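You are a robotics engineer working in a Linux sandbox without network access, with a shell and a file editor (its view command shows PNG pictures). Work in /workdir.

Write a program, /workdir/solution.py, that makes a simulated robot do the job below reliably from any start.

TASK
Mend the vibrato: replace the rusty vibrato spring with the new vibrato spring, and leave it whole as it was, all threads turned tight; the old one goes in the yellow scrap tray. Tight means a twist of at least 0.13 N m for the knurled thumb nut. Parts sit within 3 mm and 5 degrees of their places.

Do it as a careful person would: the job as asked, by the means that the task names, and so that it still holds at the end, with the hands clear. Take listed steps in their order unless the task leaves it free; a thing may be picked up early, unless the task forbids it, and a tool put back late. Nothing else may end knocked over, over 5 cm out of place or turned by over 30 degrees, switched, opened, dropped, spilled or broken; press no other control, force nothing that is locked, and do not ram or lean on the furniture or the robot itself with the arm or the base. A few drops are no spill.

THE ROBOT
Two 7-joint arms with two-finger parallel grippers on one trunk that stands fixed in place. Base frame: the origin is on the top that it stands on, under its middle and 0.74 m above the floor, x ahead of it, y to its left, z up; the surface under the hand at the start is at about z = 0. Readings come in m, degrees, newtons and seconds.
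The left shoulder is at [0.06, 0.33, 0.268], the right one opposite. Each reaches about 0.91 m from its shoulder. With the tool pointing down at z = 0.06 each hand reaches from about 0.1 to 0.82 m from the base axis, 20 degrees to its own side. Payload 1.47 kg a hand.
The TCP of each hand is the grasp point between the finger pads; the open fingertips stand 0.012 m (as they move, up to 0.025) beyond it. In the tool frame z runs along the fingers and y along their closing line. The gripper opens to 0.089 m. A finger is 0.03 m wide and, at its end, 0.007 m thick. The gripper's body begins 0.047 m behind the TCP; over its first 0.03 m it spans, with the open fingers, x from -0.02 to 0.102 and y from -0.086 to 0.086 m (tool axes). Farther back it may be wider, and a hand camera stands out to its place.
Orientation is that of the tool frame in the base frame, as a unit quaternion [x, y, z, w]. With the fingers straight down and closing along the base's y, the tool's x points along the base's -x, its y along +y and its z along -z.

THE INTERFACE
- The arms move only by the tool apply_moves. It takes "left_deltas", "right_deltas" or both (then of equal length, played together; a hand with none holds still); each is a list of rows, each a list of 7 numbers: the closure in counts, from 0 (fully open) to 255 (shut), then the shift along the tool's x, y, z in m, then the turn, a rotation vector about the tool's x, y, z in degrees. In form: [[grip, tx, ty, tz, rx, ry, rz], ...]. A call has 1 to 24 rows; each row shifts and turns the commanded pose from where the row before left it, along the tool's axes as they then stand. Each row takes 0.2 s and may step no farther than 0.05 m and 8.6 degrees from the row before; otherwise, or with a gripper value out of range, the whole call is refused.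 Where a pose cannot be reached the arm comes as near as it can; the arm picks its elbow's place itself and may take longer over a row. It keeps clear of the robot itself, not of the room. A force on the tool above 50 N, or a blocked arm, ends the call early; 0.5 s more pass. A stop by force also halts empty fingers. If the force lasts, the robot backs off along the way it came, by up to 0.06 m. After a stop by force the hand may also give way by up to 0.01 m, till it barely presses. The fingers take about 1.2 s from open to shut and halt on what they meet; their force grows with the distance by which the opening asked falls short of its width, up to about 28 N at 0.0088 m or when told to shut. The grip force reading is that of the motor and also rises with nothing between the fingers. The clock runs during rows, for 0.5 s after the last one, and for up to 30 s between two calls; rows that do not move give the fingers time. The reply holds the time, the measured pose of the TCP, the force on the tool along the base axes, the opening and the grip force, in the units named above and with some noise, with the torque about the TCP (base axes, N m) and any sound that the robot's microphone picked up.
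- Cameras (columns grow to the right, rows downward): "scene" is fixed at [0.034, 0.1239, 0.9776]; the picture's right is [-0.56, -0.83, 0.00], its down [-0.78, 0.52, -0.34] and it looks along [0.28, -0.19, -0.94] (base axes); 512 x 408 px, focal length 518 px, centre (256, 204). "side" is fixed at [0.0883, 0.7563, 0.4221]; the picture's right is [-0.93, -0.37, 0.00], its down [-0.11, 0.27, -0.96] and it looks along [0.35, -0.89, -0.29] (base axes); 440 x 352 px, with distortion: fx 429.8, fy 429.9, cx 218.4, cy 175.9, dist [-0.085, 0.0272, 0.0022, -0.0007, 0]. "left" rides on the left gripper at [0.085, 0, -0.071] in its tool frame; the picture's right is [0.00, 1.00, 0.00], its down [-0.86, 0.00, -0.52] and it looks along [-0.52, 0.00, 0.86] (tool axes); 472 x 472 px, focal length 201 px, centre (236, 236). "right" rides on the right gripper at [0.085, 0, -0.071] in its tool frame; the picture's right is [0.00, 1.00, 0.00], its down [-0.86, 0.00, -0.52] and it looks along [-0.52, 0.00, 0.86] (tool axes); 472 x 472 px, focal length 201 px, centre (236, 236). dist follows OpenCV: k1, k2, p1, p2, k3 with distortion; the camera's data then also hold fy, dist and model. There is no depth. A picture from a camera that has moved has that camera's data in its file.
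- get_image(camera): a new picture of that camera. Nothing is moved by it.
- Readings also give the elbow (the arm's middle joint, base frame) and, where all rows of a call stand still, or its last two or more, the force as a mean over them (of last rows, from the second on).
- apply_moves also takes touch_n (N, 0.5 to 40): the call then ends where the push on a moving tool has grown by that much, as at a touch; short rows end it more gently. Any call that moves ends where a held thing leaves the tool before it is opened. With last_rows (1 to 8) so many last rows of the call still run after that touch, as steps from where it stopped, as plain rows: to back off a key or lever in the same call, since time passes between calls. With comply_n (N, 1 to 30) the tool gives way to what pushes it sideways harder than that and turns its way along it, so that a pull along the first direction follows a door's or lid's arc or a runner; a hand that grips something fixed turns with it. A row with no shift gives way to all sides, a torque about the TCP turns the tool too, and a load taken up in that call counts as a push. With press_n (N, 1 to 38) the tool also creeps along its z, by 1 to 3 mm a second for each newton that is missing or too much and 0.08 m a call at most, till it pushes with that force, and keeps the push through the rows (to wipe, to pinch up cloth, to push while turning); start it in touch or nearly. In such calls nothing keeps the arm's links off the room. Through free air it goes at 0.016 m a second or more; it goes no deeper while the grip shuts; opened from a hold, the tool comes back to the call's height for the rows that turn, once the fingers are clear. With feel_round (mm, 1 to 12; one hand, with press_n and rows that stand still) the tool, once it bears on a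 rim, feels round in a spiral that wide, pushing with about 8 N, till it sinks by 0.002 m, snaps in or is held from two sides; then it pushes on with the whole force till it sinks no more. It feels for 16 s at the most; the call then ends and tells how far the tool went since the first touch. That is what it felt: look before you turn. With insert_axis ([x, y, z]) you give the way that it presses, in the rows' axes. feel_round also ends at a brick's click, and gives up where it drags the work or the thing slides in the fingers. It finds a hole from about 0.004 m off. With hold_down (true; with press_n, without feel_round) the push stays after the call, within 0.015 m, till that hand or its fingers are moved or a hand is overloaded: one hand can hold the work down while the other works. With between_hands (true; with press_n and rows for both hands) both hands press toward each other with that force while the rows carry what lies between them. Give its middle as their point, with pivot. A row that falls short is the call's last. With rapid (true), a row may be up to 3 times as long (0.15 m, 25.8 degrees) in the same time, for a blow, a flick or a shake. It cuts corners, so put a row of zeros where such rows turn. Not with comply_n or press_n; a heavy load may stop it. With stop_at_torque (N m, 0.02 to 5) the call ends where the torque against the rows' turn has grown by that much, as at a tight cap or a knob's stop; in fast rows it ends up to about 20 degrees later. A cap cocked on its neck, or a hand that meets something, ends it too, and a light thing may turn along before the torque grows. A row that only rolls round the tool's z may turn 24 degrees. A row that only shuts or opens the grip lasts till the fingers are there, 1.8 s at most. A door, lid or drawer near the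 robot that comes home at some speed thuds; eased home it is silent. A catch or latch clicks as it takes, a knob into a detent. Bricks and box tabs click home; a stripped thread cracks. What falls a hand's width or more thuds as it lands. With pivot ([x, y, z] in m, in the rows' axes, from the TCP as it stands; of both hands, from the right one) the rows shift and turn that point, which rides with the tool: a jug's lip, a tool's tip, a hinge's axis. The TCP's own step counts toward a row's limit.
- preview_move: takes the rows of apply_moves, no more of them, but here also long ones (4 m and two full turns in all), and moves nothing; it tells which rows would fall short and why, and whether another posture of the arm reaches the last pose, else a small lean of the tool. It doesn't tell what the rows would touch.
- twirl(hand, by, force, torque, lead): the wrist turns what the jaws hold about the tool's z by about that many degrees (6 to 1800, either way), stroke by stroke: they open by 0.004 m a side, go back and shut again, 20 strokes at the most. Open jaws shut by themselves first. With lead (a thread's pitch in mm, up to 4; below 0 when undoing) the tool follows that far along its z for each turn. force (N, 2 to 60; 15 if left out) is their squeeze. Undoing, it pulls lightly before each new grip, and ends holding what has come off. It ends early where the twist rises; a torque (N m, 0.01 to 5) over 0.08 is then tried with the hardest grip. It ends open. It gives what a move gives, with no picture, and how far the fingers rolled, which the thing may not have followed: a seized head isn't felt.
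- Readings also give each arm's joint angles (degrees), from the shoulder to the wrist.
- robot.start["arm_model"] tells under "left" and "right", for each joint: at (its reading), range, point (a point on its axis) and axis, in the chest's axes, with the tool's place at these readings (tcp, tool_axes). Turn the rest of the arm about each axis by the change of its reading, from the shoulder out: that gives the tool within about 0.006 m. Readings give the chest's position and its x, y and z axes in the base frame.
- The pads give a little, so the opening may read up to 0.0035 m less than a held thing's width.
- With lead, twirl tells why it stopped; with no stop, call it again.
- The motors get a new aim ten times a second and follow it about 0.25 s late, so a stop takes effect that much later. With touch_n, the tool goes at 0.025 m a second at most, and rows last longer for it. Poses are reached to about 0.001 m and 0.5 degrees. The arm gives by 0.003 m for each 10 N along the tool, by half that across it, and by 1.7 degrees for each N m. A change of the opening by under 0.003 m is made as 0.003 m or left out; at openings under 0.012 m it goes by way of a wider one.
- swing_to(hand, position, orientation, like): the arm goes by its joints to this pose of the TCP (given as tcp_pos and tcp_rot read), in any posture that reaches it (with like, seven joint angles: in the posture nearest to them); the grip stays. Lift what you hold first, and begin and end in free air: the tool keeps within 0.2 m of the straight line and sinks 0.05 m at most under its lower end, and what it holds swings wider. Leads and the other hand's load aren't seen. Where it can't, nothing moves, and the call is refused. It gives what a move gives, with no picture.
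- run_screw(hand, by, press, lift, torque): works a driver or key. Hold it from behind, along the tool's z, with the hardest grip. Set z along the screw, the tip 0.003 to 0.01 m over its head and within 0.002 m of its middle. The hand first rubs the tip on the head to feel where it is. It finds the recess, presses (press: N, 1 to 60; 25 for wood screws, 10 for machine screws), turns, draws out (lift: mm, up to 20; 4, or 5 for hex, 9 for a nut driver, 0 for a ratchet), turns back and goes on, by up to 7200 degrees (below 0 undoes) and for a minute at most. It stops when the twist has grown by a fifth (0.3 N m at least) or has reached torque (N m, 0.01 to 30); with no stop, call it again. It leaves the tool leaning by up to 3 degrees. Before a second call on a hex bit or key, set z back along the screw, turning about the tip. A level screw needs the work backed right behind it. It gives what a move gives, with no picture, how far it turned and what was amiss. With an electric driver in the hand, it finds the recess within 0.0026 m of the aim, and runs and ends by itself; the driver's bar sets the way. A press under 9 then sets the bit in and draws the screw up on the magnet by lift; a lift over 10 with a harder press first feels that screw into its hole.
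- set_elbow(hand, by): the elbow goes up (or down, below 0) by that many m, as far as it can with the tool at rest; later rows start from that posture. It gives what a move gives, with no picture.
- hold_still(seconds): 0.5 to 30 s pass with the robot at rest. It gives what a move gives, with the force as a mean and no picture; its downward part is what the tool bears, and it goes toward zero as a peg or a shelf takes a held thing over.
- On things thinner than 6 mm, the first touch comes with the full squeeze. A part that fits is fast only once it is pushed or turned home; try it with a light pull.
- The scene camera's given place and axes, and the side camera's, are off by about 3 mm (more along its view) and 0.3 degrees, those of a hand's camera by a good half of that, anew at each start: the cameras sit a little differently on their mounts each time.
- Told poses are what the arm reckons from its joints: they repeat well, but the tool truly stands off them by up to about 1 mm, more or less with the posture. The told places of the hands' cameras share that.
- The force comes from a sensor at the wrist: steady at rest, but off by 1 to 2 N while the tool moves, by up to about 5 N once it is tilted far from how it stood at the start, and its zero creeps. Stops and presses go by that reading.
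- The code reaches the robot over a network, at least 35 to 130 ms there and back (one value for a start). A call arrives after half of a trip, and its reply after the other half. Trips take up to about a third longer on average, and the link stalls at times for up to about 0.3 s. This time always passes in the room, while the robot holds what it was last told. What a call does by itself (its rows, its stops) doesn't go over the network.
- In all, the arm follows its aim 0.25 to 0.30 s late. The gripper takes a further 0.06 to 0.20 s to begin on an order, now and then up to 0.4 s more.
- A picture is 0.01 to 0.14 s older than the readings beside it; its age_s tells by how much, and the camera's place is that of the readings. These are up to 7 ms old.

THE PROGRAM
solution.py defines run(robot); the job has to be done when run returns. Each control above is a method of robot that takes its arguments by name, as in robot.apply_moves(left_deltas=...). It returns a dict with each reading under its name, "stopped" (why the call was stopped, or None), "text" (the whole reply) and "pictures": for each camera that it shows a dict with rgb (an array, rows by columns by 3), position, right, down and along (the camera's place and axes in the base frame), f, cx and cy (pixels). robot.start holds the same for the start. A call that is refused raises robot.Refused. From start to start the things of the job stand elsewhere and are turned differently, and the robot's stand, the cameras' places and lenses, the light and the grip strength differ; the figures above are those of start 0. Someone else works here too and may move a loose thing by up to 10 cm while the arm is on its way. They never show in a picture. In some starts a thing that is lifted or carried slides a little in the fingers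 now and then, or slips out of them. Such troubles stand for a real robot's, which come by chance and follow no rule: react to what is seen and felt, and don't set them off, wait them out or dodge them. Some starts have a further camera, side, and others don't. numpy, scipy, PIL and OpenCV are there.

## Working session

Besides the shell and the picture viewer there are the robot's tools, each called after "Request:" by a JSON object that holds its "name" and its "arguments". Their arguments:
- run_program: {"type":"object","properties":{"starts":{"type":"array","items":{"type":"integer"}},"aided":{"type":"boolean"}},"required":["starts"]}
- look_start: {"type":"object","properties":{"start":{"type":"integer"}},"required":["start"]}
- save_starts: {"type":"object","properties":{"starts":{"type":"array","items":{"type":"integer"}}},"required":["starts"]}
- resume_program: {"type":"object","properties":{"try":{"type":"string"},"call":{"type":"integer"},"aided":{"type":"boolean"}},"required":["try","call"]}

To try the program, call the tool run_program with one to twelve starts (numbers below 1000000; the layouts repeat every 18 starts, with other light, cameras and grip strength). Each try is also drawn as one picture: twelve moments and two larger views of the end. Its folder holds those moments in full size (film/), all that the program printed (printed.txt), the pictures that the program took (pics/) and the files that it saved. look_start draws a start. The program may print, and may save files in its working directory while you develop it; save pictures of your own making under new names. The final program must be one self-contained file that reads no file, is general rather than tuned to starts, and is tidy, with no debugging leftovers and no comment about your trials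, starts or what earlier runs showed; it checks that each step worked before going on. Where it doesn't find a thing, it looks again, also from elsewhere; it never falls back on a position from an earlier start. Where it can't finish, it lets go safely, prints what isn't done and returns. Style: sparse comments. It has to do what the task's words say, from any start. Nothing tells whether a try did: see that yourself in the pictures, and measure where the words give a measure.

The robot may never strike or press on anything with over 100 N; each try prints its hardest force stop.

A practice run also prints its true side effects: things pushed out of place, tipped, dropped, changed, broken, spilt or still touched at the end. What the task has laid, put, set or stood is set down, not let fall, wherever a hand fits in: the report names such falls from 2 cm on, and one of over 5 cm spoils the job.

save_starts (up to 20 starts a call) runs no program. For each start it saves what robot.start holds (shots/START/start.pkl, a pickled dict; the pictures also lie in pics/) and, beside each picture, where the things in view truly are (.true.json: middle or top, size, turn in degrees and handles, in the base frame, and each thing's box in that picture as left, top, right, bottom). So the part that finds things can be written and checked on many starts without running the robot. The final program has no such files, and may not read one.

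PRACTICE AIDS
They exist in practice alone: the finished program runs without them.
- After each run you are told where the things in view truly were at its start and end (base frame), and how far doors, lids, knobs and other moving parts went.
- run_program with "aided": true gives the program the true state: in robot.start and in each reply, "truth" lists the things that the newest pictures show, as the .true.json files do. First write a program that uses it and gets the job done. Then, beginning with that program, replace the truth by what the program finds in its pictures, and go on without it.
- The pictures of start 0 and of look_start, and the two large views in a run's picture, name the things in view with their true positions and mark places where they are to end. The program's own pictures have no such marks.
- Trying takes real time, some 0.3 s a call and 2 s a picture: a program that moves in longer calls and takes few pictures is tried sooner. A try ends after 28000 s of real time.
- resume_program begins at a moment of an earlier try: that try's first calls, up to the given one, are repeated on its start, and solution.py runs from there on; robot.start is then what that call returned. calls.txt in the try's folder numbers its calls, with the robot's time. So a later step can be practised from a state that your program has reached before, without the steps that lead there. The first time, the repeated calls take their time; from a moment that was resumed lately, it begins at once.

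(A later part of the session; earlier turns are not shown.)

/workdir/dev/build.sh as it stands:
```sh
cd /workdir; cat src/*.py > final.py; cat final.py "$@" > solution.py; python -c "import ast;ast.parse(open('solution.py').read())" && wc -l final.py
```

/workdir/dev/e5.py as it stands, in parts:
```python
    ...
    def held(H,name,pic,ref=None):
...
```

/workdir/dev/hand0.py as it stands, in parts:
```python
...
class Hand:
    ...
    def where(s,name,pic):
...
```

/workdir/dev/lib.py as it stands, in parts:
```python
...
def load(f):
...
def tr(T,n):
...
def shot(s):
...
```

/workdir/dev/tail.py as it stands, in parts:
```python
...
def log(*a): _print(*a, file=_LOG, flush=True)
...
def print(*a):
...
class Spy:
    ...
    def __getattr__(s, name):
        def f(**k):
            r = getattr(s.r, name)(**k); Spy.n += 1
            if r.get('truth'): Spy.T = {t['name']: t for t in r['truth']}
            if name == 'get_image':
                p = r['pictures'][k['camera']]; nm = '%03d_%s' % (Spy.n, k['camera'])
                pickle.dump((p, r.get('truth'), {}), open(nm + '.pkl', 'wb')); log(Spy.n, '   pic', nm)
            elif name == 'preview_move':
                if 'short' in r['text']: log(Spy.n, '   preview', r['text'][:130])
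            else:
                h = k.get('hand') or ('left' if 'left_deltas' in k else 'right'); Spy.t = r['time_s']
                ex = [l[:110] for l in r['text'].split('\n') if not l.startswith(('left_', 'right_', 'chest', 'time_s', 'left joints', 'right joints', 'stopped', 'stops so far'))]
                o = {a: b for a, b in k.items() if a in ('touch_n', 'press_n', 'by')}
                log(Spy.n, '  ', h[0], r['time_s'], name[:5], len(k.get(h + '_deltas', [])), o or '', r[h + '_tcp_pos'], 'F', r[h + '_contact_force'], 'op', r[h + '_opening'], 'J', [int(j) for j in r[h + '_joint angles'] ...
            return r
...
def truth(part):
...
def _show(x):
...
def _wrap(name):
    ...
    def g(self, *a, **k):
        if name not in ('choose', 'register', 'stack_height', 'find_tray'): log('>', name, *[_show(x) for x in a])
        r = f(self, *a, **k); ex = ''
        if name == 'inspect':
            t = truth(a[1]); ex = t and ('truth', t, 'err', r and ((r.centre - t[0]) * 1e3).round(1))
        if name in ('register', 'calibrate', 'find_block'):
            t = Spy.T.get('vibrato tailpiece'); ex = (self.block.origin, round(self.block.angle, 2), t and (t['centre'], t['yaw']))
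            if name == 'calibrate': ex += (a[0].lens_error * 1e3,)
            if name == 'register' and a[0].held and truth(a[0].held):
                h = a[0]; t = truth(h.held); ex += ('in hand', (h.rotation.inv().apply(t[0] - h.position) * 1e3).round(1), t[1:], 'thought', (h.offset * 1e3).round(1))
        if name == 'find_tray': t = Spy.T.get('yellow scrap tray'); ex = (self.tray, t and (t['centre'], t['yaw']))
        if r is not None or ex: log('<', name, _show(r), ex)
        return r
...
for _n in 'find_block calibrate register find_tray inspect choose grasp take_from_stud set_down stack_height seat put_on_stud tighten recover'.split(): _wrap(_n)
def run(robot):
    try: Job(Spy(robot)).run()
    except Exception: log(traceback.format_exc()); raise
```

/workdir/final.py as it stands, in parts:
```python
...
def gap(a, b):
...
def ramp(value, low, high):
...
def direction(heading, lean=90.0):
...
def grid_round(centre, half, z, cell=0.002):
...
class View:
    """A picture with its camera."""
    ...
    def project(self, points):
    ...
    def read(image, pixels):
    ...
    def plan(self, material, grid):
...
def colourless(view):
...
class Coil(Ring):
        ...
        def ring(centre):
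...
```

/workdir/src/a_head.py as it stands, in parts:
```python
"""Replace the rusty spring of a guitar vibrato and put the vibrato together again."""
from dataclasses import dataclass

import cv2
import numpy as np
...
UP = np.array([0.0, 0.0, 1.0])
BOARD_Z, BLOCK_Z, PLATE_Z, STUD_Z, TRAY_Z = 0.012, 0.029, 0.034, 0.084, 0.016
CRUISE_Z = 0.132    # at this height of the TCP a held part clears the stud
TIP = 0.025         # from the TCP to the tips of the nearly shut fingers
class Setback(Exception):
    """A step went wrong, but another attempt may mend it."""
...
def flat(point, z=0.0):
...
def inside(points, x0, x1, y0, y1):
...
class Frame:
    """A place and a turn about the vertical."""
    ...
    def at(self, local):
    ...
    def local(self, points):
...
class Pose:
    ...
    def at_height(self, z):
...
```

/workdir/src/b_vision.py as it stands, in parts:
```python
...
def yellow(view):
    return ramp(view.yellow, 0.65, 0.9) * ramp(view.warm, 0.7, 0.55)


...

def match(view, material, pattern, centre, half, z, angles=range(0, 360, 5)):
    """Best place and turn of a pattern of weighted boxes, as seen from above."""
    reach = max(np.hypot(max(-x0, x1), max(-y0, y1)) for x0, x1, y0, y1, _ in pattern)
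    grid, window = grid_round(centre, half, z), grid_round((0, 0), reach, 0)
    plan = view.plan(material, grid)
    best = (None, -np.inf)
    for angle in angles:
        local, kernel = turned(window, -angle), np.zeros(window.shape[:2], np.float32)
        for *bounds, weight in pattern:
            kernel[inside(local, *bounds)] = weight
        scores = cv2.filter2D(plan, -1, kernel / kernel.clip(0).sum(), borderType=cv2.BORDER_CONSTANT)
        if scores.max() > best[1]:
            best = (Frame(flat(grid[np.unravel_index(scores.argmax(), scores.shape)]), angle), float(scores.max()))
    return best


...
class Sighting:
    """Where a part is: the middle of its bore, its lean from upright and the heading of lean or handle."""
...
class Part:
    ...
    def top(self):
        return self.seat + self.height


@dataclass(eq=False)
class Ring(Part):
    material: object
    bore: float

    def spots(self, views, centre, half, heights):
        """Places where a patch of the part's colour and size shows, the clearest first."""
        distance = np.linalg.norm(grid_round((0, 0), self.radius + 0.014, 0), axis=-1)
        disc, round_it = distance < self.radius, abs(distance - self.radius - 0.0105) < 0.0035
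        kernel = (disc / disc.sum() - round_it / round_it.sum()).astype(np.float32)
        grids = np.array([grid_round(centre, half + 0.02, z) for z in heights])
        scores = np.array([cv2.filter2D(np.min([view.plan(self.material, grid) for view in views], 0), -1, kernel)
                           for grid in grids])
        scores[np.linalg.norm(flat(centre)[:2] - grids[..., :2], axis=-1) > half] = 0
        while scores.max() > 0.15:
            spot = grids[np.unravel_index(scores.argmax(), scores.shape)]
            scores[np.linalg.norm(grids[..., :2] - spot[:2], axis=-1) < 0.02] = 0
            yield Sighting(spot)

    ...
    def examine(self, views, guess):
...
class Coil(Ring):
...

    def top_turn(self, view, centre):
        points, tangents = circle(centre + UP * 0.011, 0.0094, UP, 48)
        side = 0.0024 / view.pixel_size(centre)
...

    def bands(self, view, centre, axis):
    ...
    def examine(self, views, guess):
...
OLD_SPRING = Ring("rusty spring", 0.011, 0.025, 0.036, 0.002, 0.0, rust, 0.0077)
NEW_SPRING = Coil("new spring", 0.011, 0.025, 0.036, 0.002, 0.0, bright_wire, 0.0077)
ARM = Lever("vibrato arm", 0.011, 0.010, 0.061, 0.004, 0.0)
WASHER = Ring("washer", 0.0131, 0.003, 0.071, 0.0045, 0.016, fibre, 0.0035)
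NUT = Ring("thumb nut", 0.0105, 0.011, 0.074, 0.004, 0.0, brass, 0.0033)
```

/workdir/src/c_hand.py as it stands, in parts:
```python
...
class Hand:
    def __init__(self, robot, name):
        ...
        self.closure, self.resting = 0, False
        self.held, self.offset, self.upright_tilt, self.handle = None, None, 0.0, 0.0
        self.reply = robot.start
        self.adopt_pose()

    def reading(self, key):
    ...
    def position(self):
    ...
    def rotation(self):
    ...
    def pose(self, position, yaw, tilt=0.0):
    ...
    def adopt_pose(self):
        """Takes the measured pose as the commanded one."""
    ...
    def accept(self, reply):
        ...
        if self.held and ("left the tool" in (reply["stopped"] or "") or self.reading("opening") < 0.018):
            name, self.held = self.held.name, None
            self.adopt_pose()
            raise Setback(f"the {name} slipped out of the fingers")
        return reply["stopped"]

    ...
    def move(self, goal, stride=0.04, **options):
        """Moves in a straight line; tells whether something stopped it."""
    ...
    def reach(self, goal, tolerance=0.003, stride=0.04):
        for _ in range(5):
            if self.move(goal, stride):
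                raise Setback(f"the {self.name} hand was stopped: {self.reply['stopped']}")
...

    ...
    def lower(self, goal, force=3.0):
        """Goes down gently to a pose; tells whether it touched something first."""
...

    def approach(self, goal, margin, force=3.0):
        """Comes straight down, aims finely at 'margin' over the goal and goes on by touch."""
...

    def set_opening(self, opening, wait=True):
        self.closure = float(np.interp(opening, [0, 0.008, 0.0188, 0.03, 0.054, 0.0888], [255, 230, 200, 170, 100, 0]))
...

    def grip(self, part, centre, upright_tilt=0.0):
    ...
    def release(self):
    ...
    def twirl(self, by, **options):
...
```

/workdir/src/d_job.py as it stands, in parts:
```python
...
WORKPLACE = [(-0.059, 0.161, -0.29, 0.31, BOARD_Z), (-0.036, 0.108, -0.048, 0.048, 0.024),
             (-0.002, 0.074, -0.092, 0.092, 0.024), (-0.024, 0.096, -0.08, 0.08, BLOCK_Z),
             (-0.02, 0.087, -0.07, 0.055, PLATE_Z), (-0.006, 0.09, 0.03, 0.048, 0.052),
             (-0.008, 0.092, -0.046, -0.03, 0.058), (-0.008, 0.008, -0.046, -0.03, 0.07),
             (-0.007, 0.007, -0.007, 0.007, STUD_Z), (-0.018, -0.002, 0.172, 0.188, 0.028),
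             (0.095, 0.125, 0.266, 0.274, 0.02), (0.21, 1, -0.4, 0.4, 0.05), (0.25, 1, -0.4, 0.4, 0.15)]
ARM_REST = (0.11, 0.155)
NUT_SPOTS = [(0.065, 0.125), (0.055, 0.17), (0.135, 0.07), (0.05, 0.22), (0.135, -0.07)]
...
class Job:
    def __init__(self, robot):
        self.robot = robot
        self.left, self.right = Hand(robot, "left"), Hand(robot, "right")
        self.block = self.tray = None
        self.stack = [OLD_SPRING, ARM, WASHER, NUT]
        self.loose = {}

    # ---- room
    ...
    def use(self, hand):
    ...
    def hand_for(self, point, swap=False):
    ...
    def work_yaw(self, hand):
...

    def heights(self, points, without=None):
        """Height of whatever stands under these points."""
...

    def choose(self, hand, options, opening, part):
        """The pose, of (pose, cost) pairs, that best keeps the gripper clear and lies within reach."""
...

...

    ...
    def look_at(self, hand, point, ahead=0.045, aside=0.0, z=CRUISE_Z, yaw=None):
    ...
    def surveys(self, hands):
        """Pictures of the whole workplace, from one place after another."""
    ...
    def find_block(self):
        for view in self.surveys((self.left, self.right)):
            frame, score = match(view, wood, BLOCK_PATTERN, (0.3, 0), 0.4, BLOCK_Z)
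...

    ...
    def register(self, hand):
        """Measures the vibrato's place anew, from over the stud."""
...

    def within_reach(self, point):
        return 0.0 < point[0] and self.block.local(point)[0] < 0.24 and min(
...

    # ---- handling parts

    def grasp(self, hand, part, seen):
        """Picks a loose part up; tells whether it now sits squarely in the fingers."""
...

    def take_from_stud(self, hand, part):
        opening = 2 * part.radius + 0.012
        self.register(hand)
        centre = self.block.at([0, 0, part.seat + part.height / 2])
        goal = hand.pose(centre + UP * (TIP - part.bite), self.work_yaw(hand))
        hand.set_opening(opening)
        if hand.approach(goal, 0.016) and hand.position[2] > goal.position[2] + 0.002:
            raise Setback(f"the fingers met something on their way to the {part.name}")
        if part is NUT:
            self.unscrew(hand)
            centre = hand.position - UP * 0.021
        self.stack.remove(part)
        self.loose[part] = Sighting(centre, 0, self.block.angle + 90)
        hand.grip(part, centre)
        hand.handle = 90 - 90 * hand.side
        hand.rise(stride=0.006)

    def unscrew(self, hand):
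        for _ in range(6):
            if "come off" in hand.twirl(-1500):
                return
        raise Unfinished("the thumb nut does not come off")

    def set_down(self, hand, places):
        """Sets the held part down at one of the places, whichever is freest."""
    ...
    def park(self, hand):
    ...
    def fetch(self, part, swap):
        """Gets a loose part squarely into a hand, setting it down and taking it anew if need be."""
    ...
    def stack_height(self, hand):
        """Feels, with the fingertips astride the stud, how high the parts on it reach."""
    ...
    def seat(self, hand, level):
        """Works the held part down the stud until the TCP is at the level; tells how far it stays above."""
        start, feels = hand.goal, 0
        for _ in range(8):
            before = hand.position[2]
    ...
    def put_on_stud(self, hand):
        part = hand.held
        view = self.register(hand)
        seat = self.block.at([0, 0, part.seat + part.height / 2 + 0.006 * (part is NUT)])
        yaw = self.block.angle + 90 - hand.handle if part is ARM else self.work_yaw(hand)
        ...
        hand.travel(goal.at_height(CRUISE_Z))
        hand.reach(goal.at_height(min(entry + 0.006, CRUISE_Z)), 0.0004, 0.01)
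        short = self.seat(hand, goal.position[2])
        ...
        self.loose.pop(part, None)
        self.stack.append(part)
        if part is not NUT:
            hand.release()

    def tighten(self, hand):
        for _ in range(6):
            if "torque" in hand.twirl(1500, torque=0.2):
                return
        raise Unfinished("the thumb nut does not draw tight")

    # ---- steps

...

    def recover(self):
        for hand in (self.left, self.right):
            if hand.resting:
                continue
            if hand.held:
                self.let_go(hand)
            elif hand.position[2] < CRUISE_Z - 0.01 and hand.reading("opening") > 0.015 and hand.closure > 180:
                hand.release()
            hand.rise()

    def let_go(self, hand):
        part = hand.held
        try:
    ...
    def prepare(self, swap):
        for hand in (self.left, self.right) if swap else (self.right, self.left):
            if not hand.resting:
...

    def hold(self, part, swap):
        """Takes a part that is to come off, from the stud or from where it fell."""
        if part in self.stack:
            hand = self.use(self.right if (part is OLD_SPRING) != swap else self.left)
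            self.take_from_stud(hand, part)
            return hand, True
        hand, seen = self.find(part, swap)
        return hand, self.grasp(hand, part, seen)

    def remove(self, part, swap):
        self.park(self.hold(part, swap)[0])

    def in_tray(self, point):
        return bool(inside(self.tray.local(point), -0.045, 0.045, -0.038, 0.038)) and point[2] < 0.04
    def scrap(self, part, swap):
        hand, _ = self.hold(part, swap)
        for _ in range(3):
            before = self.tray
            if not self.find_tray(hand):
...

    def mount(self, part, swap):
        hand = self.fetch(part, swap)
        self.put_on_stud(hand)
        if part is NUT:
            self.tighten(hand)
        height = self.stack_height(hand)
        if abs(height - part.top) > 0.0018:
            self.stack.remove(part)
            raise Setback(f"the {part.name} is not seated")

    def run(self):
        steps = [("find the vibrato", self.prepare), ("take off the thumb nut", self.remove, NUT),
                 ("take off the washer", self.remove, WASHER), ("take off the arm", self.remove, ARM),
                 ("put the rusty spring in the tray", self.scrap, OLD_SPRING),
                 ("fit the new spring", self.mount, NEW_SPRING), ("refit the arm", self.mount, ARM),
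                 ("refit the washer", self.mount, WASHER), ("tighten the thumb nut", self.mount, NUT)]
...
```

View /workdir/v.png

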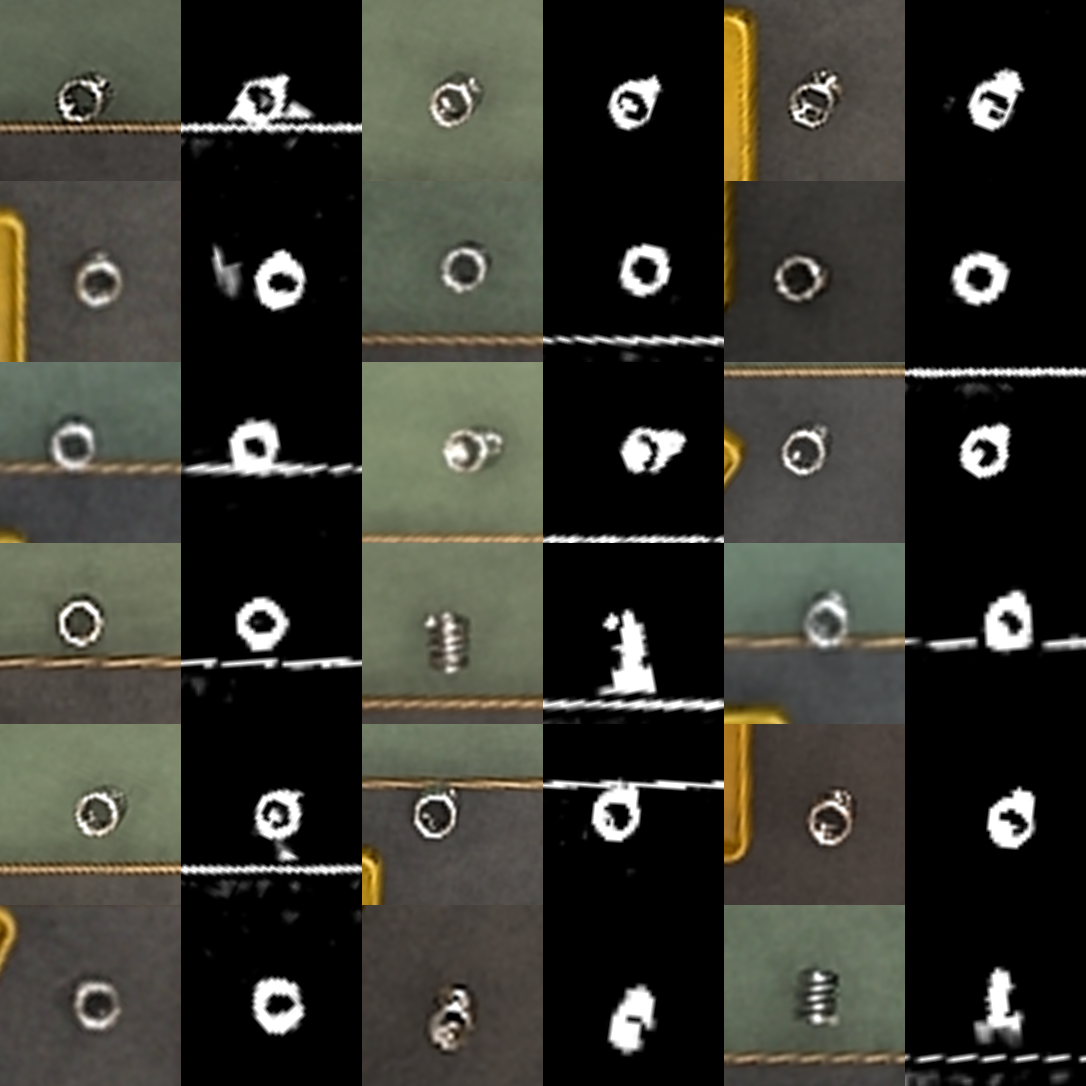

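```bash
cd /workdir; cat > dev/t6.py <<'E'
exec(open('/workdir/dev/lib.py').read())
import itertools
def busy(view):
    g=cv2.morphologyEx(view.root,cv2.MORPH_GRADIENT,np.ones((3,3),np.uint8)).max(-1)
    return ramp(g,0.5,1.0)
def sharp(view):
    g=cv2.morphologyEx(view.root[...,2],cv2.MORPH_GRADIENT,np.ones((3,3),np.uint8))
    return ramp(g,0.6,1.6)*colourless(view)
def spots(v,centre,half,mat,w,r1=0.021,r2=0.04):
    d=np.linalg.norm(grid_round((0,0),r2,0),axis=-1);disc=(d<0.011).astype(np.float32);ring=((d>r1)&(d<r2)).astype(np.float32)
    g=grid_round(centre,half,0.02)
    sc=cv2.filter2D(v.plan(mat,g),-1,disc/disc.sum())-w*cv2.filter2D(v.plan(busy,g),-1,ring/ring.sum())
    out=[]
    while sc.max()>0.1 and len(out)<40:
        s=sc.max();spot=g[np.unravel_index(sc.argmax(),sc.shape)];sc[np.linalg.norm(g[...,:2]-spot[:2],axis=-1)<0.02]=0;out.append((spot,s))
    return out
for mat,w in ((bright_wire,1),(sharp,1),(sharp,1.5)):
  print(mat.__name__,w)
  for s in range(18):
    dd,T=shot(s);v=View(dd['pictures']['scene']);c=tr(T,'new vib');S=tr(T,'nut')
    sp=spots(v,S,0.45,mat,w)
    sp=[x for x in sp if 0<x[0][0]<S[0]+0.24 and min(gap(x[0],(0.06,y)) for y in (.33,-.33))>0.09]
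    print(' ',s,[(i,round(float(x[1]),2)) for i,x in enumerate(sp) if gap(x[0],c)<0.015],len(sp),[(x[0][:2].round(2).tolist(),round(float(x[1]),2)) for x in sp if gap(x[0],c)>0.015][:2])
E
python dev/t6.py
```

```text
bright_wire 1
  0 [(5, 0.49)] 13 [([0.3, 0.15], 0.8), ([0.0, -0.05], 0.62)]
  1 [(1, 0.64)] 13 [([0.26, 0.16], 0.75), ([0.14, -0.4], 0.58)]
  2 [(6, 0.5)] 9 [([0.3, 0.21], 0.79), ([0.02, 0.03], 0.57)]
  3 [(1, 0.66)] 14 [([0.25, 0.12], 0.81), ([0.25, 0.1], 0.61)]
  4 [(3, 0.53)] 10 [([0.2, 0.17], 0.85), ([0.42, -0.23], 0.65)]
  5 [(1, 0.57)] 9 [([0.29, 0.2], 0.67), ([0.29, 0.18], 0.52)]
  6 [(2, 0.6)] 14 [([0.3, 0.16], 0.83), ([0.5, -0.13], 0.63)]
  7 [(1, 0.76)] 12 [([0.29, 0.21], 0.77), ([0.29, 0.19], 0.53)]
  8 [(2, 0.58)] 12 [([0.29, 0.21], 0.82), ([0.29, 0.19], 0.6)]
  9 [(8, 0.49)] 14 [([0.29, 0.21], 0.77), ([0.5, 0.4], 0.63)]
  10 [(5, 0.45)] 11 [([0.31, 0.22], 0.84), ([0.02, 0.04], 0.64)]
  11 [(1, 0.63)] 7 [([0.3, 0.22], 0.83), ([0.3, 0.2], 0.6)]
  12 [(4, 0.49)] 12 [([0.3, 0.21], 0.8), ([0.3, 0.19], 0.57)]
  13 [(4, 0.47)] 10 [([0.3, 0.21], 0.77), ([0.01, 0.03], 0.55)]
  14 [(1, 0.7)] 12 [([0.3, 0.12], 0.79), ([0.3, 0.1], 0.54)]
  15 [(1, 0.7)] 8 [([0.3, 0.23], 0.8), ([0.3, 0.2], 0.6)]
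  16 [(0, 0.79)] 14 [([0.31, 0.21], 0.75), ([0.08, -0.05], 0.64)]
  17 [(8, 0.4)] 12 [([0.29, 0.21], 0.85), ([0.29, 0.19], 0.61)]
sharp 1
  0 [(0, 0.8)] 23 [([0.04, 0.02], 0.65), ([0.28, 0.21], 0.6)]
  1 [(0, 0.99)] 17 [([0.23, 0.21], 0.61), ([0.03, -0.04], 0.53)]
  2 [(0, 0.83)] 14 [([0.27, 0.26], 0.58), ([0.03, 0.03], 0.57)]
  3 [(0, 0.94)] 12 [([0.22, 0.16], 0.7), ([0.11, -0.44], 0.59)]
  4 [(0, 0.88)] 13 [([0.17, 0.21], 0.61), ([0.2, 0.17], 0.53)]
  5 [(0, 0.9)] 21 [([0.45, 0.41], 0.71), ([0.48, -0.31], 0.64)]
  6 [(0, 0.82)] 9 [([0.27, 0.2], 0.72), ([0.39, 0.29], 0.7)]
  7 [(0, 0.99)] 13 [([0.47, -0.37], 0.57), ([0.27, 0.27], 0.54)]
  8 [(0, 0.84)] 19 [([0.03, 0.02], 0.63), ([0.27, 0.26], 0.57)]
  9 [(1, 0.74)] 11 [([0.27, 0.25], 0.74), ([0.49, -0.19], 0.55)]
  10 [(0, 0.81)] 12 [([0.28, 0.26], 0.67), ([0.01, 0.03], 0.6)]
  11 [(0, 0.82)] 11 [([0.38, 0.36], 0.7), ([0.27, 0.27], 0.7)]
  12 [(0, 0.78)] 17 [([0.27, 0.26], 0.63), ([0.03, 0.03], 0.57)]
  13 [(0, 0.76)] 15 [([0.27, 0.25], 0.65), ([0.03, 0.03], 0.53)]
  14 [(0, 0.97)] 17 [([0.27, 0.17], 0.52), ([0.33, 0.04], 0.5)]
  15 [(0, 0.99)] 13 [([0.39, 0.35], 0.74), ([0.27, 0.26], 0.68)]
  16 [(0, 0.99)] 17 [([0.28, 0.26], 0.68), ([0.38, 0.5], 0.67)]
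  17 [(0, 0.81)] 14 [([0.27, 0.26], 0.7), ([0.46, -0.29], 0.62)]
sharp 1.5
  0 [(0, 0.72)] 25 [([0.28, 0.21], 0.6), ([0.4, 0.41], 0.52)]
  1 [(0, 0.99)] 23 [([0.23, 0.21], 0.61), ([0.03, -0.04], 0.47)]
  2 [(0, 0.75)] 22 [([0.27, 0.26], 0.58), ([0.4, 0.35], 0.49)]
  3 [(0, 0.91)] 18 [([0.22, 0.16], 0.68), ([0.34, 0.25], 0.53)]
  4 [(0, 0.85)] 19 [([0.17, 0.21], 0.61), ([0.2, 0.17], 0.47)]
  5 [(0, 0.86)] 23 [([0.45, 0.41], 0.63), ([0.49, -0.31], 0.51)]
  6 [(0, 0.73)] 13 [([0.27, 0.2], 0.72), ([0.39, 0.29], 0.66)]
  7 [(0, 0.99)] 17 [([0.27, 0.27], 0.54), ([0.4, 0.36], 0.49)]
  8 [(0, 0.79)] 22 [([0.27, 0.26], 0.57), ([0.39, 0.35], 0.55)]
  9 [(1, 0.64)] 18 [([0.27, 0.25], 0.73), ([0.49, -0.19], 0.45)]
  10 [(0, 0.74)] 19 [([0.28, 0.26], 0.66), ([0.01, 0.03], 0.51)]
  11 [(0, 0.74)] 16 [([0.27, 0.27], 0.7), ([0.38, 0.36], 0.67)]
  12 [(0, 0.69)] 24 [([0.27, 0.26], 0.63), ([0.3, 0.22], 0.44)]
  13 [(0, 0.67)] 18 [([0.27, 0.25], 0.65), ([0.39, 0.34], 0.44)]
  14 [(0, 0.96)] 21 [([0.27, 0.17], 0.52), ([0.3, 0.13], 0.44)]
  15 [(0, 0.99)] 16 [([0.39, 0.35], 0.69), ([0.27, 0.26], 0.65)]
  16 [(0, 0.99)] 21 [([0.28, 0.26], 0.68), ([0.12, -0.22], 0.55)]
  17 [(0, 0.75)] 15 [([0.27, 0.26], 0.68), ([0.46, -0.29], 0.52)]
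```

```bash
cd /workdir; ls runs/010_start0/*.pkl | xargs -n1 basename | tr '\n' ' '; cat > dev/t8.py <<'E'
exec(open('/workdir/dev/lib.py').read())
def val(v,P):
    u=v.project(np.array(P).reshape(-1,3))[None];ok=(u>2).all(-1)&(u<400).all(-1)
    if ok.sum()<1:return np.full(3,np.nan)
    return np.array([np.median(v.read(m,u)[ok]) for m in (v.warm,v.yellow,v.root[...,1]**2)])
def board(v,S):
    return val(v,[S*[1,1,0]+[x,y,0.012] for x in np.linspace(-0.04,0.14,10) for y in (-0.15,-0.13,-0.11,0.11,0.13,0.2)])
np.set_printoptions(precision=2)
for s in range(18):
    dd,T=shot(s);v=View(dd['pictures']['scene']);S=tr(T,'nut');t=tr(T,'yellow')
    b=board(v,S)
    print(s,'board',b,'wood',val(v,[S*[1,1,0]+[x,0.07,0.029] for x in np.linspace(0.02,0.09,8)])-b*[1,1,0],'tray',val(v,grid_round(t,0.02,0.016,0.01))-b*[1,1,0] if t is not None else '')
for d in sorted(glob.glob('runs/010*')):
    for f in ('o_park','o_see'):
      if os.path.exists(d+'/'+f+'.pkl'):
        p,T,_=load(d+'/'+f+'.pkl');v=View(p);t=tr(T,'yellow');S=t+[-0.021,0.235,0];b=board(v,S)
        print(d[9:],f,b,val(v,grid_round(t,0.03,0.016,0.01))-b*[1,1,0]);break
E
python dev/t8.py
```

```text
0 board [ 0.06  0.05 61.58] wood [  0.18   0.37 132.63] tray [  0.22   1.25 144.09]
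1 board [ 0.07  0.07 80.69] wood [  0.16   0.33 171.7 ] tray [  0.21   1.31 171.56]
2 board [ 0.06  0.07 78.47] wood [  0.17   0.35 168.67] tray [  0.2    1.16 177.03]
3 board [ 0.04  0.06 80.33] wood [  0.17   0.34 172.03] tray [  0.21   0.98 173.49]
4 board [ 0.04  0.03 67.66] wood [  0.16   0.33 149.22] tray [  0.21   0.95 153.66]
5 board [ 0.04  0.06 63.83] wood [  0.18   0.32 133.62] tray [  0.22   1.09 130.  ]
6 board [ 0.   -0.01 68.29] wood [  0.19   0.37 132.09] tray [  0.21   0.98 157.42]
7 board [ 0.06  0.09 87.35] wood [  0.14   0.31 190.1 ] tray [  0.2    1.13 180.17]
8 board [ 0.02  0.02 76.58] wood [  0.18   0.35 157.44] tray [  0.22   1.18 175.89]
9 board [ 0.08  0.08 74.3 ] wood [  0.17   0.35 152.11] tray [  0.2    0.96 163.4 ]
10 board [ 0.07  0.07 72.04] wood [  0.17   0.35 153.9 ] tray [  0.21   1.2  158.12]
11 board [-0.03 -0.   80.19] wood [  0.18   0.34 166.75] tray [  0.22   1.   168.35]
12 board [ 0.06  0.09 82.36] wood [  0.15   0.31 188.71] tray [  0.21   1.03 173.84]
13 board [ 0.04  0.05 73.46] wood [  0.17   0.33 150.95] tray [  0.21   1.1  163.68]
14 board [ 0.12  0.08 67.47] wood [  0.16   0.34 146.96] tray [  0.22   0.96 142.66]
15 board [ 0.06  0.05 72.35] wood [  0.17   0.34 157.32] tray [  0.2    0.94 170.31]
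16 board [ 0.09  0.08 67.13] wood [  0.16   0.36 150.72] tray [  0.21   1.5  156.15]
17 board [ 0.03  0.04 69.51] wood [  0.17   0.34 155.31] tray [  0.2    1.   151.81]
start11 o_park [ 0.02  0.02 65.26] [ 0.25  1.35 96.15]
start14 o_park [ 0.01  0.03 83.06] [  0.24   1.25 123.81]
start16 o_park [ 0.09  0.09 87.62] [  0.24   1.33 117.69]
start4 o_park [ 0.01  0.01 80.36] [  0.24   1.32 121.16]
start5 o_park [ 0.01  0.03 70.48] [  0.25   1.31 103.34]
start6 o_park [ 0.01 -0.01 83.07] [  0.24   1.3  120.87]
start7 o_park [ 0.08  0.11 90.56] [  0.23   1.27 130.81]
start8 o_park [-0.02 -0.   71.98] [  0.25   1.43 101.  ]ls: cannot access 'runs/010_start0/*.pkl': No such file or directory
basename: missing operand
Try 'basename --help' for more information.
```

```bash
cd /workdir; python - <<'E'
import re
def sub(f,a,b,n=1):
    s=open(f).read();assert s.count(a)>=1,(f,a);open(f,'w').write(s.replace(a,b) if n==0 else s.replace(a,b,n))
B='src/b_vision.py';C='src/c_hand.py';D='src/d_job.py'
sub(B,'ramp(view.yellow, 0.65, 0.9) * ramp(view.warm, 0.7, 0.55)','ramp(view.yellow, 0.5, 0.66) * ramp(view.warm, 0.7, 0.55)')
sub(B,'''def match(view''','''def glitter(view):
    return ramp(cv2.morphologyEx(view.root[..., 2], cv2.MORPH_GRADIENT, np.ones((3, 3))), 0.6, 1.6) * colourless(view)


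def clutter(view):
    return ramp(cv2.morphologyEx(view.root, cv2.MORPH_GRADIENT, np.ones((3, 3))).max(-1), 0.5, 1.0)


def blur(plan, inner, outer):
    """The mean of a plan over a ring round each of its cells."""
    distance = np.linalg.norm(grid_round((0, 0), outer, 0), axis=-1)
    ring = ((inner <= distance) & (distance < outer)).astype(np.float32)
    return cv2.filter2D(plan, -1, ring / ring.sum())


def match(view''')
sub(B,'''    def spots(self, views, centre, half, heights):
        """Places where a patch of the part's colour and size shows, the clearest first."""
        distance = np.linalg.norm(grid_round((0, 0), self.radius + 0.014, 0), axis=-1)
        disc, round_it = distance < self.radius, abs(distance - self.radius - 0.0105) < 0.0035
        kernel = (disc / disc.sum() - round_it / round_it.sum()).astype(np.float32)
        grids = np.array([grid_round(centre, half + 0.02, z) for z in heights])
        scores = np.array([cv2.filter2D(np.min([view.plan(self.material, grid) for view in views], 0), -1, kernel)
                           for grid in grids])
''','''    def likeness(self, views, grid):
        plan = np.min([view.plan(self.material, grid) for view in views], 0)
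        return blur(plan, 0, self.radius) - blur(plan, self.radius + 0.007, self.radius + 0.014)

    def spots(self, views, centre, half, heights):
        """Places where a patch of the part's colour and size shows, the clearest first."""
        grids = np.array([grid_round(centre, half + 0.04, z) for z in heights])
        scores = np.array([self.likeness(views, grid) for grid in grids])
''')
sub(B,'''    def top_turn(self''','''    def likeness(self, views, grid):
        wire, busy = (np.min([view.plan(material, grid) for view in views], 0) for material in (glitter, clutter))
        return blur(wire, 0, self.radius) - blur(busy, 0.021, 0.04)

    def top_turn(self''')
E
cat > dev/t9.py <<'E'
exec(open('/workdir/dev/lib.py').read())
import time,itertools
H=np.arange(0.005,0.09,0.008)
def test(files,c=None):
    V=[]
    for f in files:
        p,T,r=load(f);V.append(View(p))
    if c is None:c=tr(T,'new vib')
    P=NEW_SPRING;t=time.time()
    for g in itertools.islice(P.spots(V,c+[0.01,-0.008,0],0.035,H),2):
        o=P.examine(V,g)
        print(files[0][5:-4].ljust(22),(g.centre-c)*1e3,None if o is None else ((o.centre-c)*1e3,round(o.lean),round(o.heading,1),round(o.quality,2),'bands',np.round([P.bands(v,o.centre,direction(o.heading)) for v in V],2)),round(time.time()-t,1))
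        if o:break
np.set_printoptions(precision=1)
for d in sorted(glob.glob('runs/009*')):test([d+'/s0.pkl',d+'/s2.pkl'])
d='runs/013_start0/'
np.set_printoptions(precision=2)
test([d+'120_left.pkl',d+'122_left.pkl'],np.array([.393,.15,.02]));test([d+'150_right.pkl',d+'152_right.pkl'],np.array([.393,.15,.02]))
E
python dev/t9.py
```

```text
009_start1/s0          [0. 0. 8.] (array([ 0.1, -0.2, -2.5]), 0, 0.0, 0.82, 'bands', array([0. , 0.1])) 0.2
009_start10/s0         [-2.  2.  2.] (array([ 0.3,  1.6, -8. ]), 90, 180.0, 0.86, 'bands', array([0.1, 0.3])) 0.3
009_start13/s0         [-2.  4.  4.] (array([-2.4,  4. , -2.5]), 90, 88.1, 0.9, 'bands', array([0.2, 0.1])) 0.3
009_start14/s0         [0. 2. 4.] (array([-1.4,  0.1, -3.5]), 0, 0.0, 0.82, 'bands', array([-0. ,  0.1])) 0.2
009_start15/s0         [0. 0. 4.] (array([-0. , -0.9, -0.5]), 0, 0.0, 0.83, 'bands', array([0. , 0.1])) 0.2
009_start16/s0         [ 0.  0. 12.] (array([ 0.7,  0.6, -1. ]), 0, 0.0, 0.64, 'bands', array([0. , 0.1])) 0.2
009_start17/s0         [-2.  2. -6.] (array([ 0.3,  1.3, -6.5]), 90, 3.7, 0.88, 'bands', array([0.2, 0.3])) 0.3
009_start2/s0          [ 2.  2. 12.] (array([1. , 0.5, 3. ]), 0, 0.0, 0.77, 'bands', array([-0. ,  0.1])) 0.2
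009_start3/s0          [ 0.  2. 12.] (array([0.6, 1.3, 1.7]), 0, 0.0, 0.82, 'bands', array([-0. ,  0.1])) 0.2
009_start4/s0          [ 0. -2. -8.] (array([ 0.4, -1. ,  1.5]), 0, 0.0, 0.72, 'bands', array([0. , 0.1])) 0.2
009_start5/s0          [ 0.  2. -4.] (array([-0.8,  0. , -1.5]), 0, 0.0, 0.82, 'bands', array([0. , 0.1])) 0.2
009_start8/s0          [ 0. -2. 12.] (array([ 0.3, -1.3,  0. ]), 0, 0.0, 0.73, 'bands', array([0. , 0.1])) 0.2
013_start0/120_left    [ 0. -4.  1.] (array([-0.75,  1.25, -9.5 ]), 90, -176.3, 0.69, 'bands', array([0.27, 0.25])) 0.3
013_start0/150_right   [  2.  -8. -15.] (array([  1.25,  -2.37, -14.  ]), 90, -1.9, 0.65, 'bands', array([0.25, 0.29])) 0.3
```

```bash
cd /workdir; cat > dev/ed.py <<'E'
def sub(f,a,b):
    s=open(f).read();assert s.count(a)==1,(f,s.count(a),a);open(f,'w').write(s.replace(a,b))
def cut(f,a,z,b):
    s=open(f).read();assert s.count(a)==1,(f,s.count(a),a);i=s.index(a);j=s.index(z,i+1);open(f,'w').write(s[:i]+b+s[j:])
A='/workdir/src/a_head.py';B='/workdir/src/b_vision.py';C='/workdir/src/c_hand.py';D='/workdir/src/d_job.py'
E
python - <<'E'
exec(open('dev/ed.py').read())
cut(C,'    def approach(','    def set_opening','''    def approach(self, goal, margin):
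        """Comes straight down by touch, the last 'margin' of the way gently."""
        over = goal.at_height(min(goal.position[2] + margin, CRUISE_Z))
        return self.move(over, 0.005, touch_n=3) or self.lower(goal)

''')
sub(C,'''            name, self.held = self.held.name, None
            self.adopt_pose()
            raise Setback(f"the {name} slipped out of the fingers")''','''            self.lost, self.held = self.held, None
            self.adopt_pose()
            raise Setback(f"the {self.lost.name} slipped out of the fingers")''')
sub(C,'''        self.held, self.offset, self.upright_tilt, self.handle = None, None, 0.0, 0.0
''','''        self.held = self.lost = self.offset = None
        self.upright_tilt = self.handle = 0.0
''')
sub(C,'for _ in range(5):\n            if self.move(goal, stride):','for _ in range(3):\n            if self.move(goal, stride):')

sub(D,'''        self.stack = [OLD_SPRING, ARM, WASHER, NUT]
        self.loose = {}
''','''        self.stack = {part: part.top for part in (OLD_SPRING, ARM, WASHER, NUT)}
        self.loose = {}
''')
cut(D,'    def heights(','    def choose','''    def on_stud(self, part):
        return Sighting(self.block.at([0, 0, self.stack[part] - part.height / 2]), 0, self.block.angle + 90)

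    def heights(self, points, without=None):
        """Height of whatever stands under these points."""
        boxes = [(self.block, box) for box in WORKPLACE]
        if self.tray:
            boxes += [(self.tray, box) for box in TRAY]
        for part, seen in {**self.loose, **{part: self.on_stud(part) for part in self.stack}}.items():
            if part is not without:
                boxes.append((Frame(seen.centre, seen.heading), part.box(seen)))
        tops = np.zeros(np.shape(points)[:-1])
        for frame, (*bounds, top) in boxes:
            tops = np.where(inside(frame.local(points), *bounds), top if top == TRAY_Z else np.maximum(tops, top), tops)
        return tops

''')
sub(D,'ARM_REST =','TRAY = [(-0.051, 0.051, -0.044, 0.044, 0.036), (-0.044, 0.044, -0.037, 0.037, TRAY_Z)]\nARM_REST =')
sub(B,'''        return self.seat + self.height

''','''        return self.seat + self.height

    def box(self, seen):
        rise = self.radius if seen.lean > 45 else self.height / 2
        return -self.radius, self.radius, -self.radius, self.radius, seen.centre[2] + rise

''')
sub(B,'''    def spots(self, views, centre, half, heights):
        for z in''','''    def box(self, seen):
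        return -0.05, 0.136, *super().box(seen)[2:]

    def spots(self, views, centre, half, heights):
        for z in''')
cut(D,'    def within_reach','    # ---- handling','''    def plausible(self, part, point):
        """Whether a part could be at this point; the vibrato's bright metal passes for the new spring."""
        if point[0] < 0 or self.block.local(point)[0] > 0.24 or min(gap(point, hand.column) for hand in self.hands) < 0.09:
            return False
        arm = self.on_stud(ARM) if ARM in self.stack else self.loose.get(ARM)
        if part is NEW_SPRING and arm:
            return not inside(Frame(arm.centre, arm.heading).local(point), -0.056, 0.142, -0.018, 0.018)
        return True

    def leads(self, part):
        """Places at which to look for a loose part, the likeliest first."""
        def spots(view, near, half):
            found = (s for s in part.spots([view], near, half, [0.02]) if self.plausible(part, s.centre))
            return sorted(islice(found, 8), key=lambda s: self.heights(s.centre, part) > 0.025)[:4]

        last = self.loose.pop(part, None)
        if last:
            yield last
            yield from spots(self.look_at(self.hand_for(last.centre), last.centre, 0.05, 0, 0.2), last.centre, 0.2)
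        for view in self.surveys(self.hands):
            yield from spots(view, self.block.origin, 0.45)

    def inspect(self, hand, part, lead):
        point = lead.centre + (0.02 * direction(lead.heading) if part is ARM else 0)
        views = [self.look_at(hand, point, 0.045, aside) for aside in (-0.04, 0.04)]
        if part is ARM and lead.quality:
            seen = part.examine(views, lead)
            if seen and seen.quality > 0.5:
                return seen
        for guess in islice(part.spots(views, lead.centre, 0.035, np.arange(0.005, 0.095, 0.008)), 6):
            seen = part.examine(views, guess)
            if seen and -0.005 < seen.centre[2] < 0.1 and self.plausible(part, seen.centre):
                return seen
        return None

    def find(self, part, swap=False):
        tried = []
        for lead in self.leads(part):
            if all(gap(lead.centre, place) > 0.02 for place in tried):
                tried.append(lead.centre)
                hand = self.hand_for(lead.centre, swap)
                seen = self.inspect(hand, part, lead)
                if seen:
                    if part is not ARM and seen.lean > 60:
                        seen.centre[2] = max(seen.centre[2], self.heights(seen.centre) + part.radius)
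                    self.loose[part] = seen
                    return hand, seen
        raise Setback(f"the {part.name} was not found")

''')
sub(A,'from dataclasses import dataclass\n','from dataclasses import dataclass\nfrom itertools import islice\n')
sub(D,'''        self.left, self.right = Hand(robot, "left"), Hand(robot, "right")
''','''        self.hands = self.left, self.right = Hand(robot, "left"), Hand(robot, "right")
''')
sub(D,'self.surveys((self.left, self.right))','self.surveys(self.hands)')
cut(D,'    def take_from_stud','    def set_down','''    def take_from_stud(self, hand, part):
        self.register(hand)
        seen = self.on_stud(part)
        goal = hand.pose(seen.centre + UP * (TIP - part.bite), self.work_yaw(hand))
        hand.set_opening(2 * part.radius + 0.012)
        if hand.approach(goal, 0.016) and hand.position[2] > goal.position[2] + 0.002:
            raise Setback(f"the fingers met something on their way to the {part.name}")
        if part is NUT:
            self.unscrew(hand)
            seen.centre = hand.position - UP * (TIP - part.bite)
        del self.stack[part]
        self.loose[part] = seen
        hand.grip(part, seen.centre)
        hand.handle = 90 - 90 * hand.side
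        hand.rise(stride=0.006)

    def unscrew(self, hand):
        for _ in range(6):
            if "come off" in hand.twirl(-1500):
                return
        raise Setback("the thumb nut does not come off")

''')
sub(D,'''        start, feels = hand.goal, 0
''','''        feels = 0
''')
sub(D,'''        view = self.register(hand)
        seat =''','''        self.register(hand)
        seat =''')
sub(D,'''        self.stack.append(part)
''','''        self.stack[part] = part.top + 0.006 * (part is NUT)
''')
sub(D,'0.0004, 0.01)','0.0006, 0.01)')
cut(D,'    def tighten','    # ---- steps','''    def tighten(self, hand):
        return any("torque" in hand.twirl(1500, torque=0.2) for _ in range(6))

''')
cut(D,'    def recover','    def let_go','''    def recover(self):
        for hand in self.hands:
            if hand.held:
                self.let_go(hand)
            elif hand.position[2] < CRUISE_Z - 0.01 and hand.reading("opening") > 0.015 and hand.closure > 180:
                hand.release()
            if hand.lost:
                self.loose[hand.lost] = Sighting(flat(hand.position, BOARD_Z))
                hand.lost = None
            hand.rise()

''')
cut(D,'    def remove(','    def in_tray','''    def remove(self, part, swap):
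        self.park(self.hold(part, swap))

''')
cut(D,'    def hold(','    def remove','''    def hold(self, part, swap):
        """Takes a part that is to come off, from the stud or from where it fell."""
        if part in self.stack:
            hand = self.use(self.right if (part in (OLD_SPRING, NEW_SPRING)) != swap else self.left)
            self.take_from_stud(hand, part)
        else:
            hand, seen = self.find(part, swap)
            self.grasp(hand, part, seen)
        return hand

''')
sub(D,'hand, _ = self.hold(part, swap)','hand = self.hold(part, swap)')
cut(D,'    def mount(','    def run','''    def mount(self, part, swap):
        if part in self.stack:
            self.remove(part, swap)
        hand = self.fetch(part, swap)
        self.put_on_stud(hand)
        tight = part is not NUT or self.tighten(hand)
        self.stack[part] = self.stack_height(hand)
        if self.stack[part] < part.top - 0.0018:
            self.loose[part] = self.on_stud(part)
            del self.stack[part]
            raise Setback(f"the {part.name} is not on the stud")
        if self.stack[part] > part.top + 0.0018 or not tight:
            raise Setback(f"the {part.name} is not home")

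''')
sub(D,'''        for hand in (self.left, self.right) if swap else (self.right, self.left):''','''        for hand in self.hands if swap else self.hands[::-1]:''')
sub(D,'''        for hand in (self.left, self.right):
            self.calibrate''','''        for hand in self.hands:
            self.calibrate''')
E
python - <<'E'
exec(open('/workdir/dev/ed.py').read())
T='/workdir/dev/tail.py'
sub(T,"pickle.dump((p, r.get('truth'), {}), open(nm + '.pkl', 'wb')); log(Spy.n, '   pic', nm)",
"""q = dict(p); h = getattr(Spy.job, k['camera'], None) if k['camera'] != 'scene' else None
                if h: q['position'] = np.array(p['position']) - h.rotation.apply(h.lens_error)
                pickle.dump((q, r.get('truth'), {}), open(nm + '.pkl', 'wb')); log(Spy.n, '   pic', nm)""")
sub(T,"""    try: Job(Spy(robot)).run()
""","""    Spy.job = Job(Spy(robot)); t0 = _time.time()
    try: main(Spy.job); log('REAL', _time.time() - t0, _time.process_time())
""")
sub(T,"def run(robot):","def main(job): job.run()\ndef run(robot):")
sub(T,"log('>', name, *[_show(x) for x in a])","log('>', name, *[_show(x) for x in a], _time.strftime('%M:%S'))")
E
cat > dev/m_spring.py <<'E'

def main(job):
    job.prepare(False)
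    hand, seen = job.find(NEW_SPRING); t = truth(NEW_SPRING)
    print(hand.name, _show(seen), t and (((seen.centre - t[0]) * 1e3).round(1), t[1:]))
    job.look_at(hand, seen.centre, 0.045, 0); job.look_at(hand, seen.centre, 0.0, 0); job.look_at(hand, seen.centre, 0.04, 0, 0.1)
E
sh dev/build.sh dev/tail.py dev/m_spring.py
```

```text
1110 final.py
```

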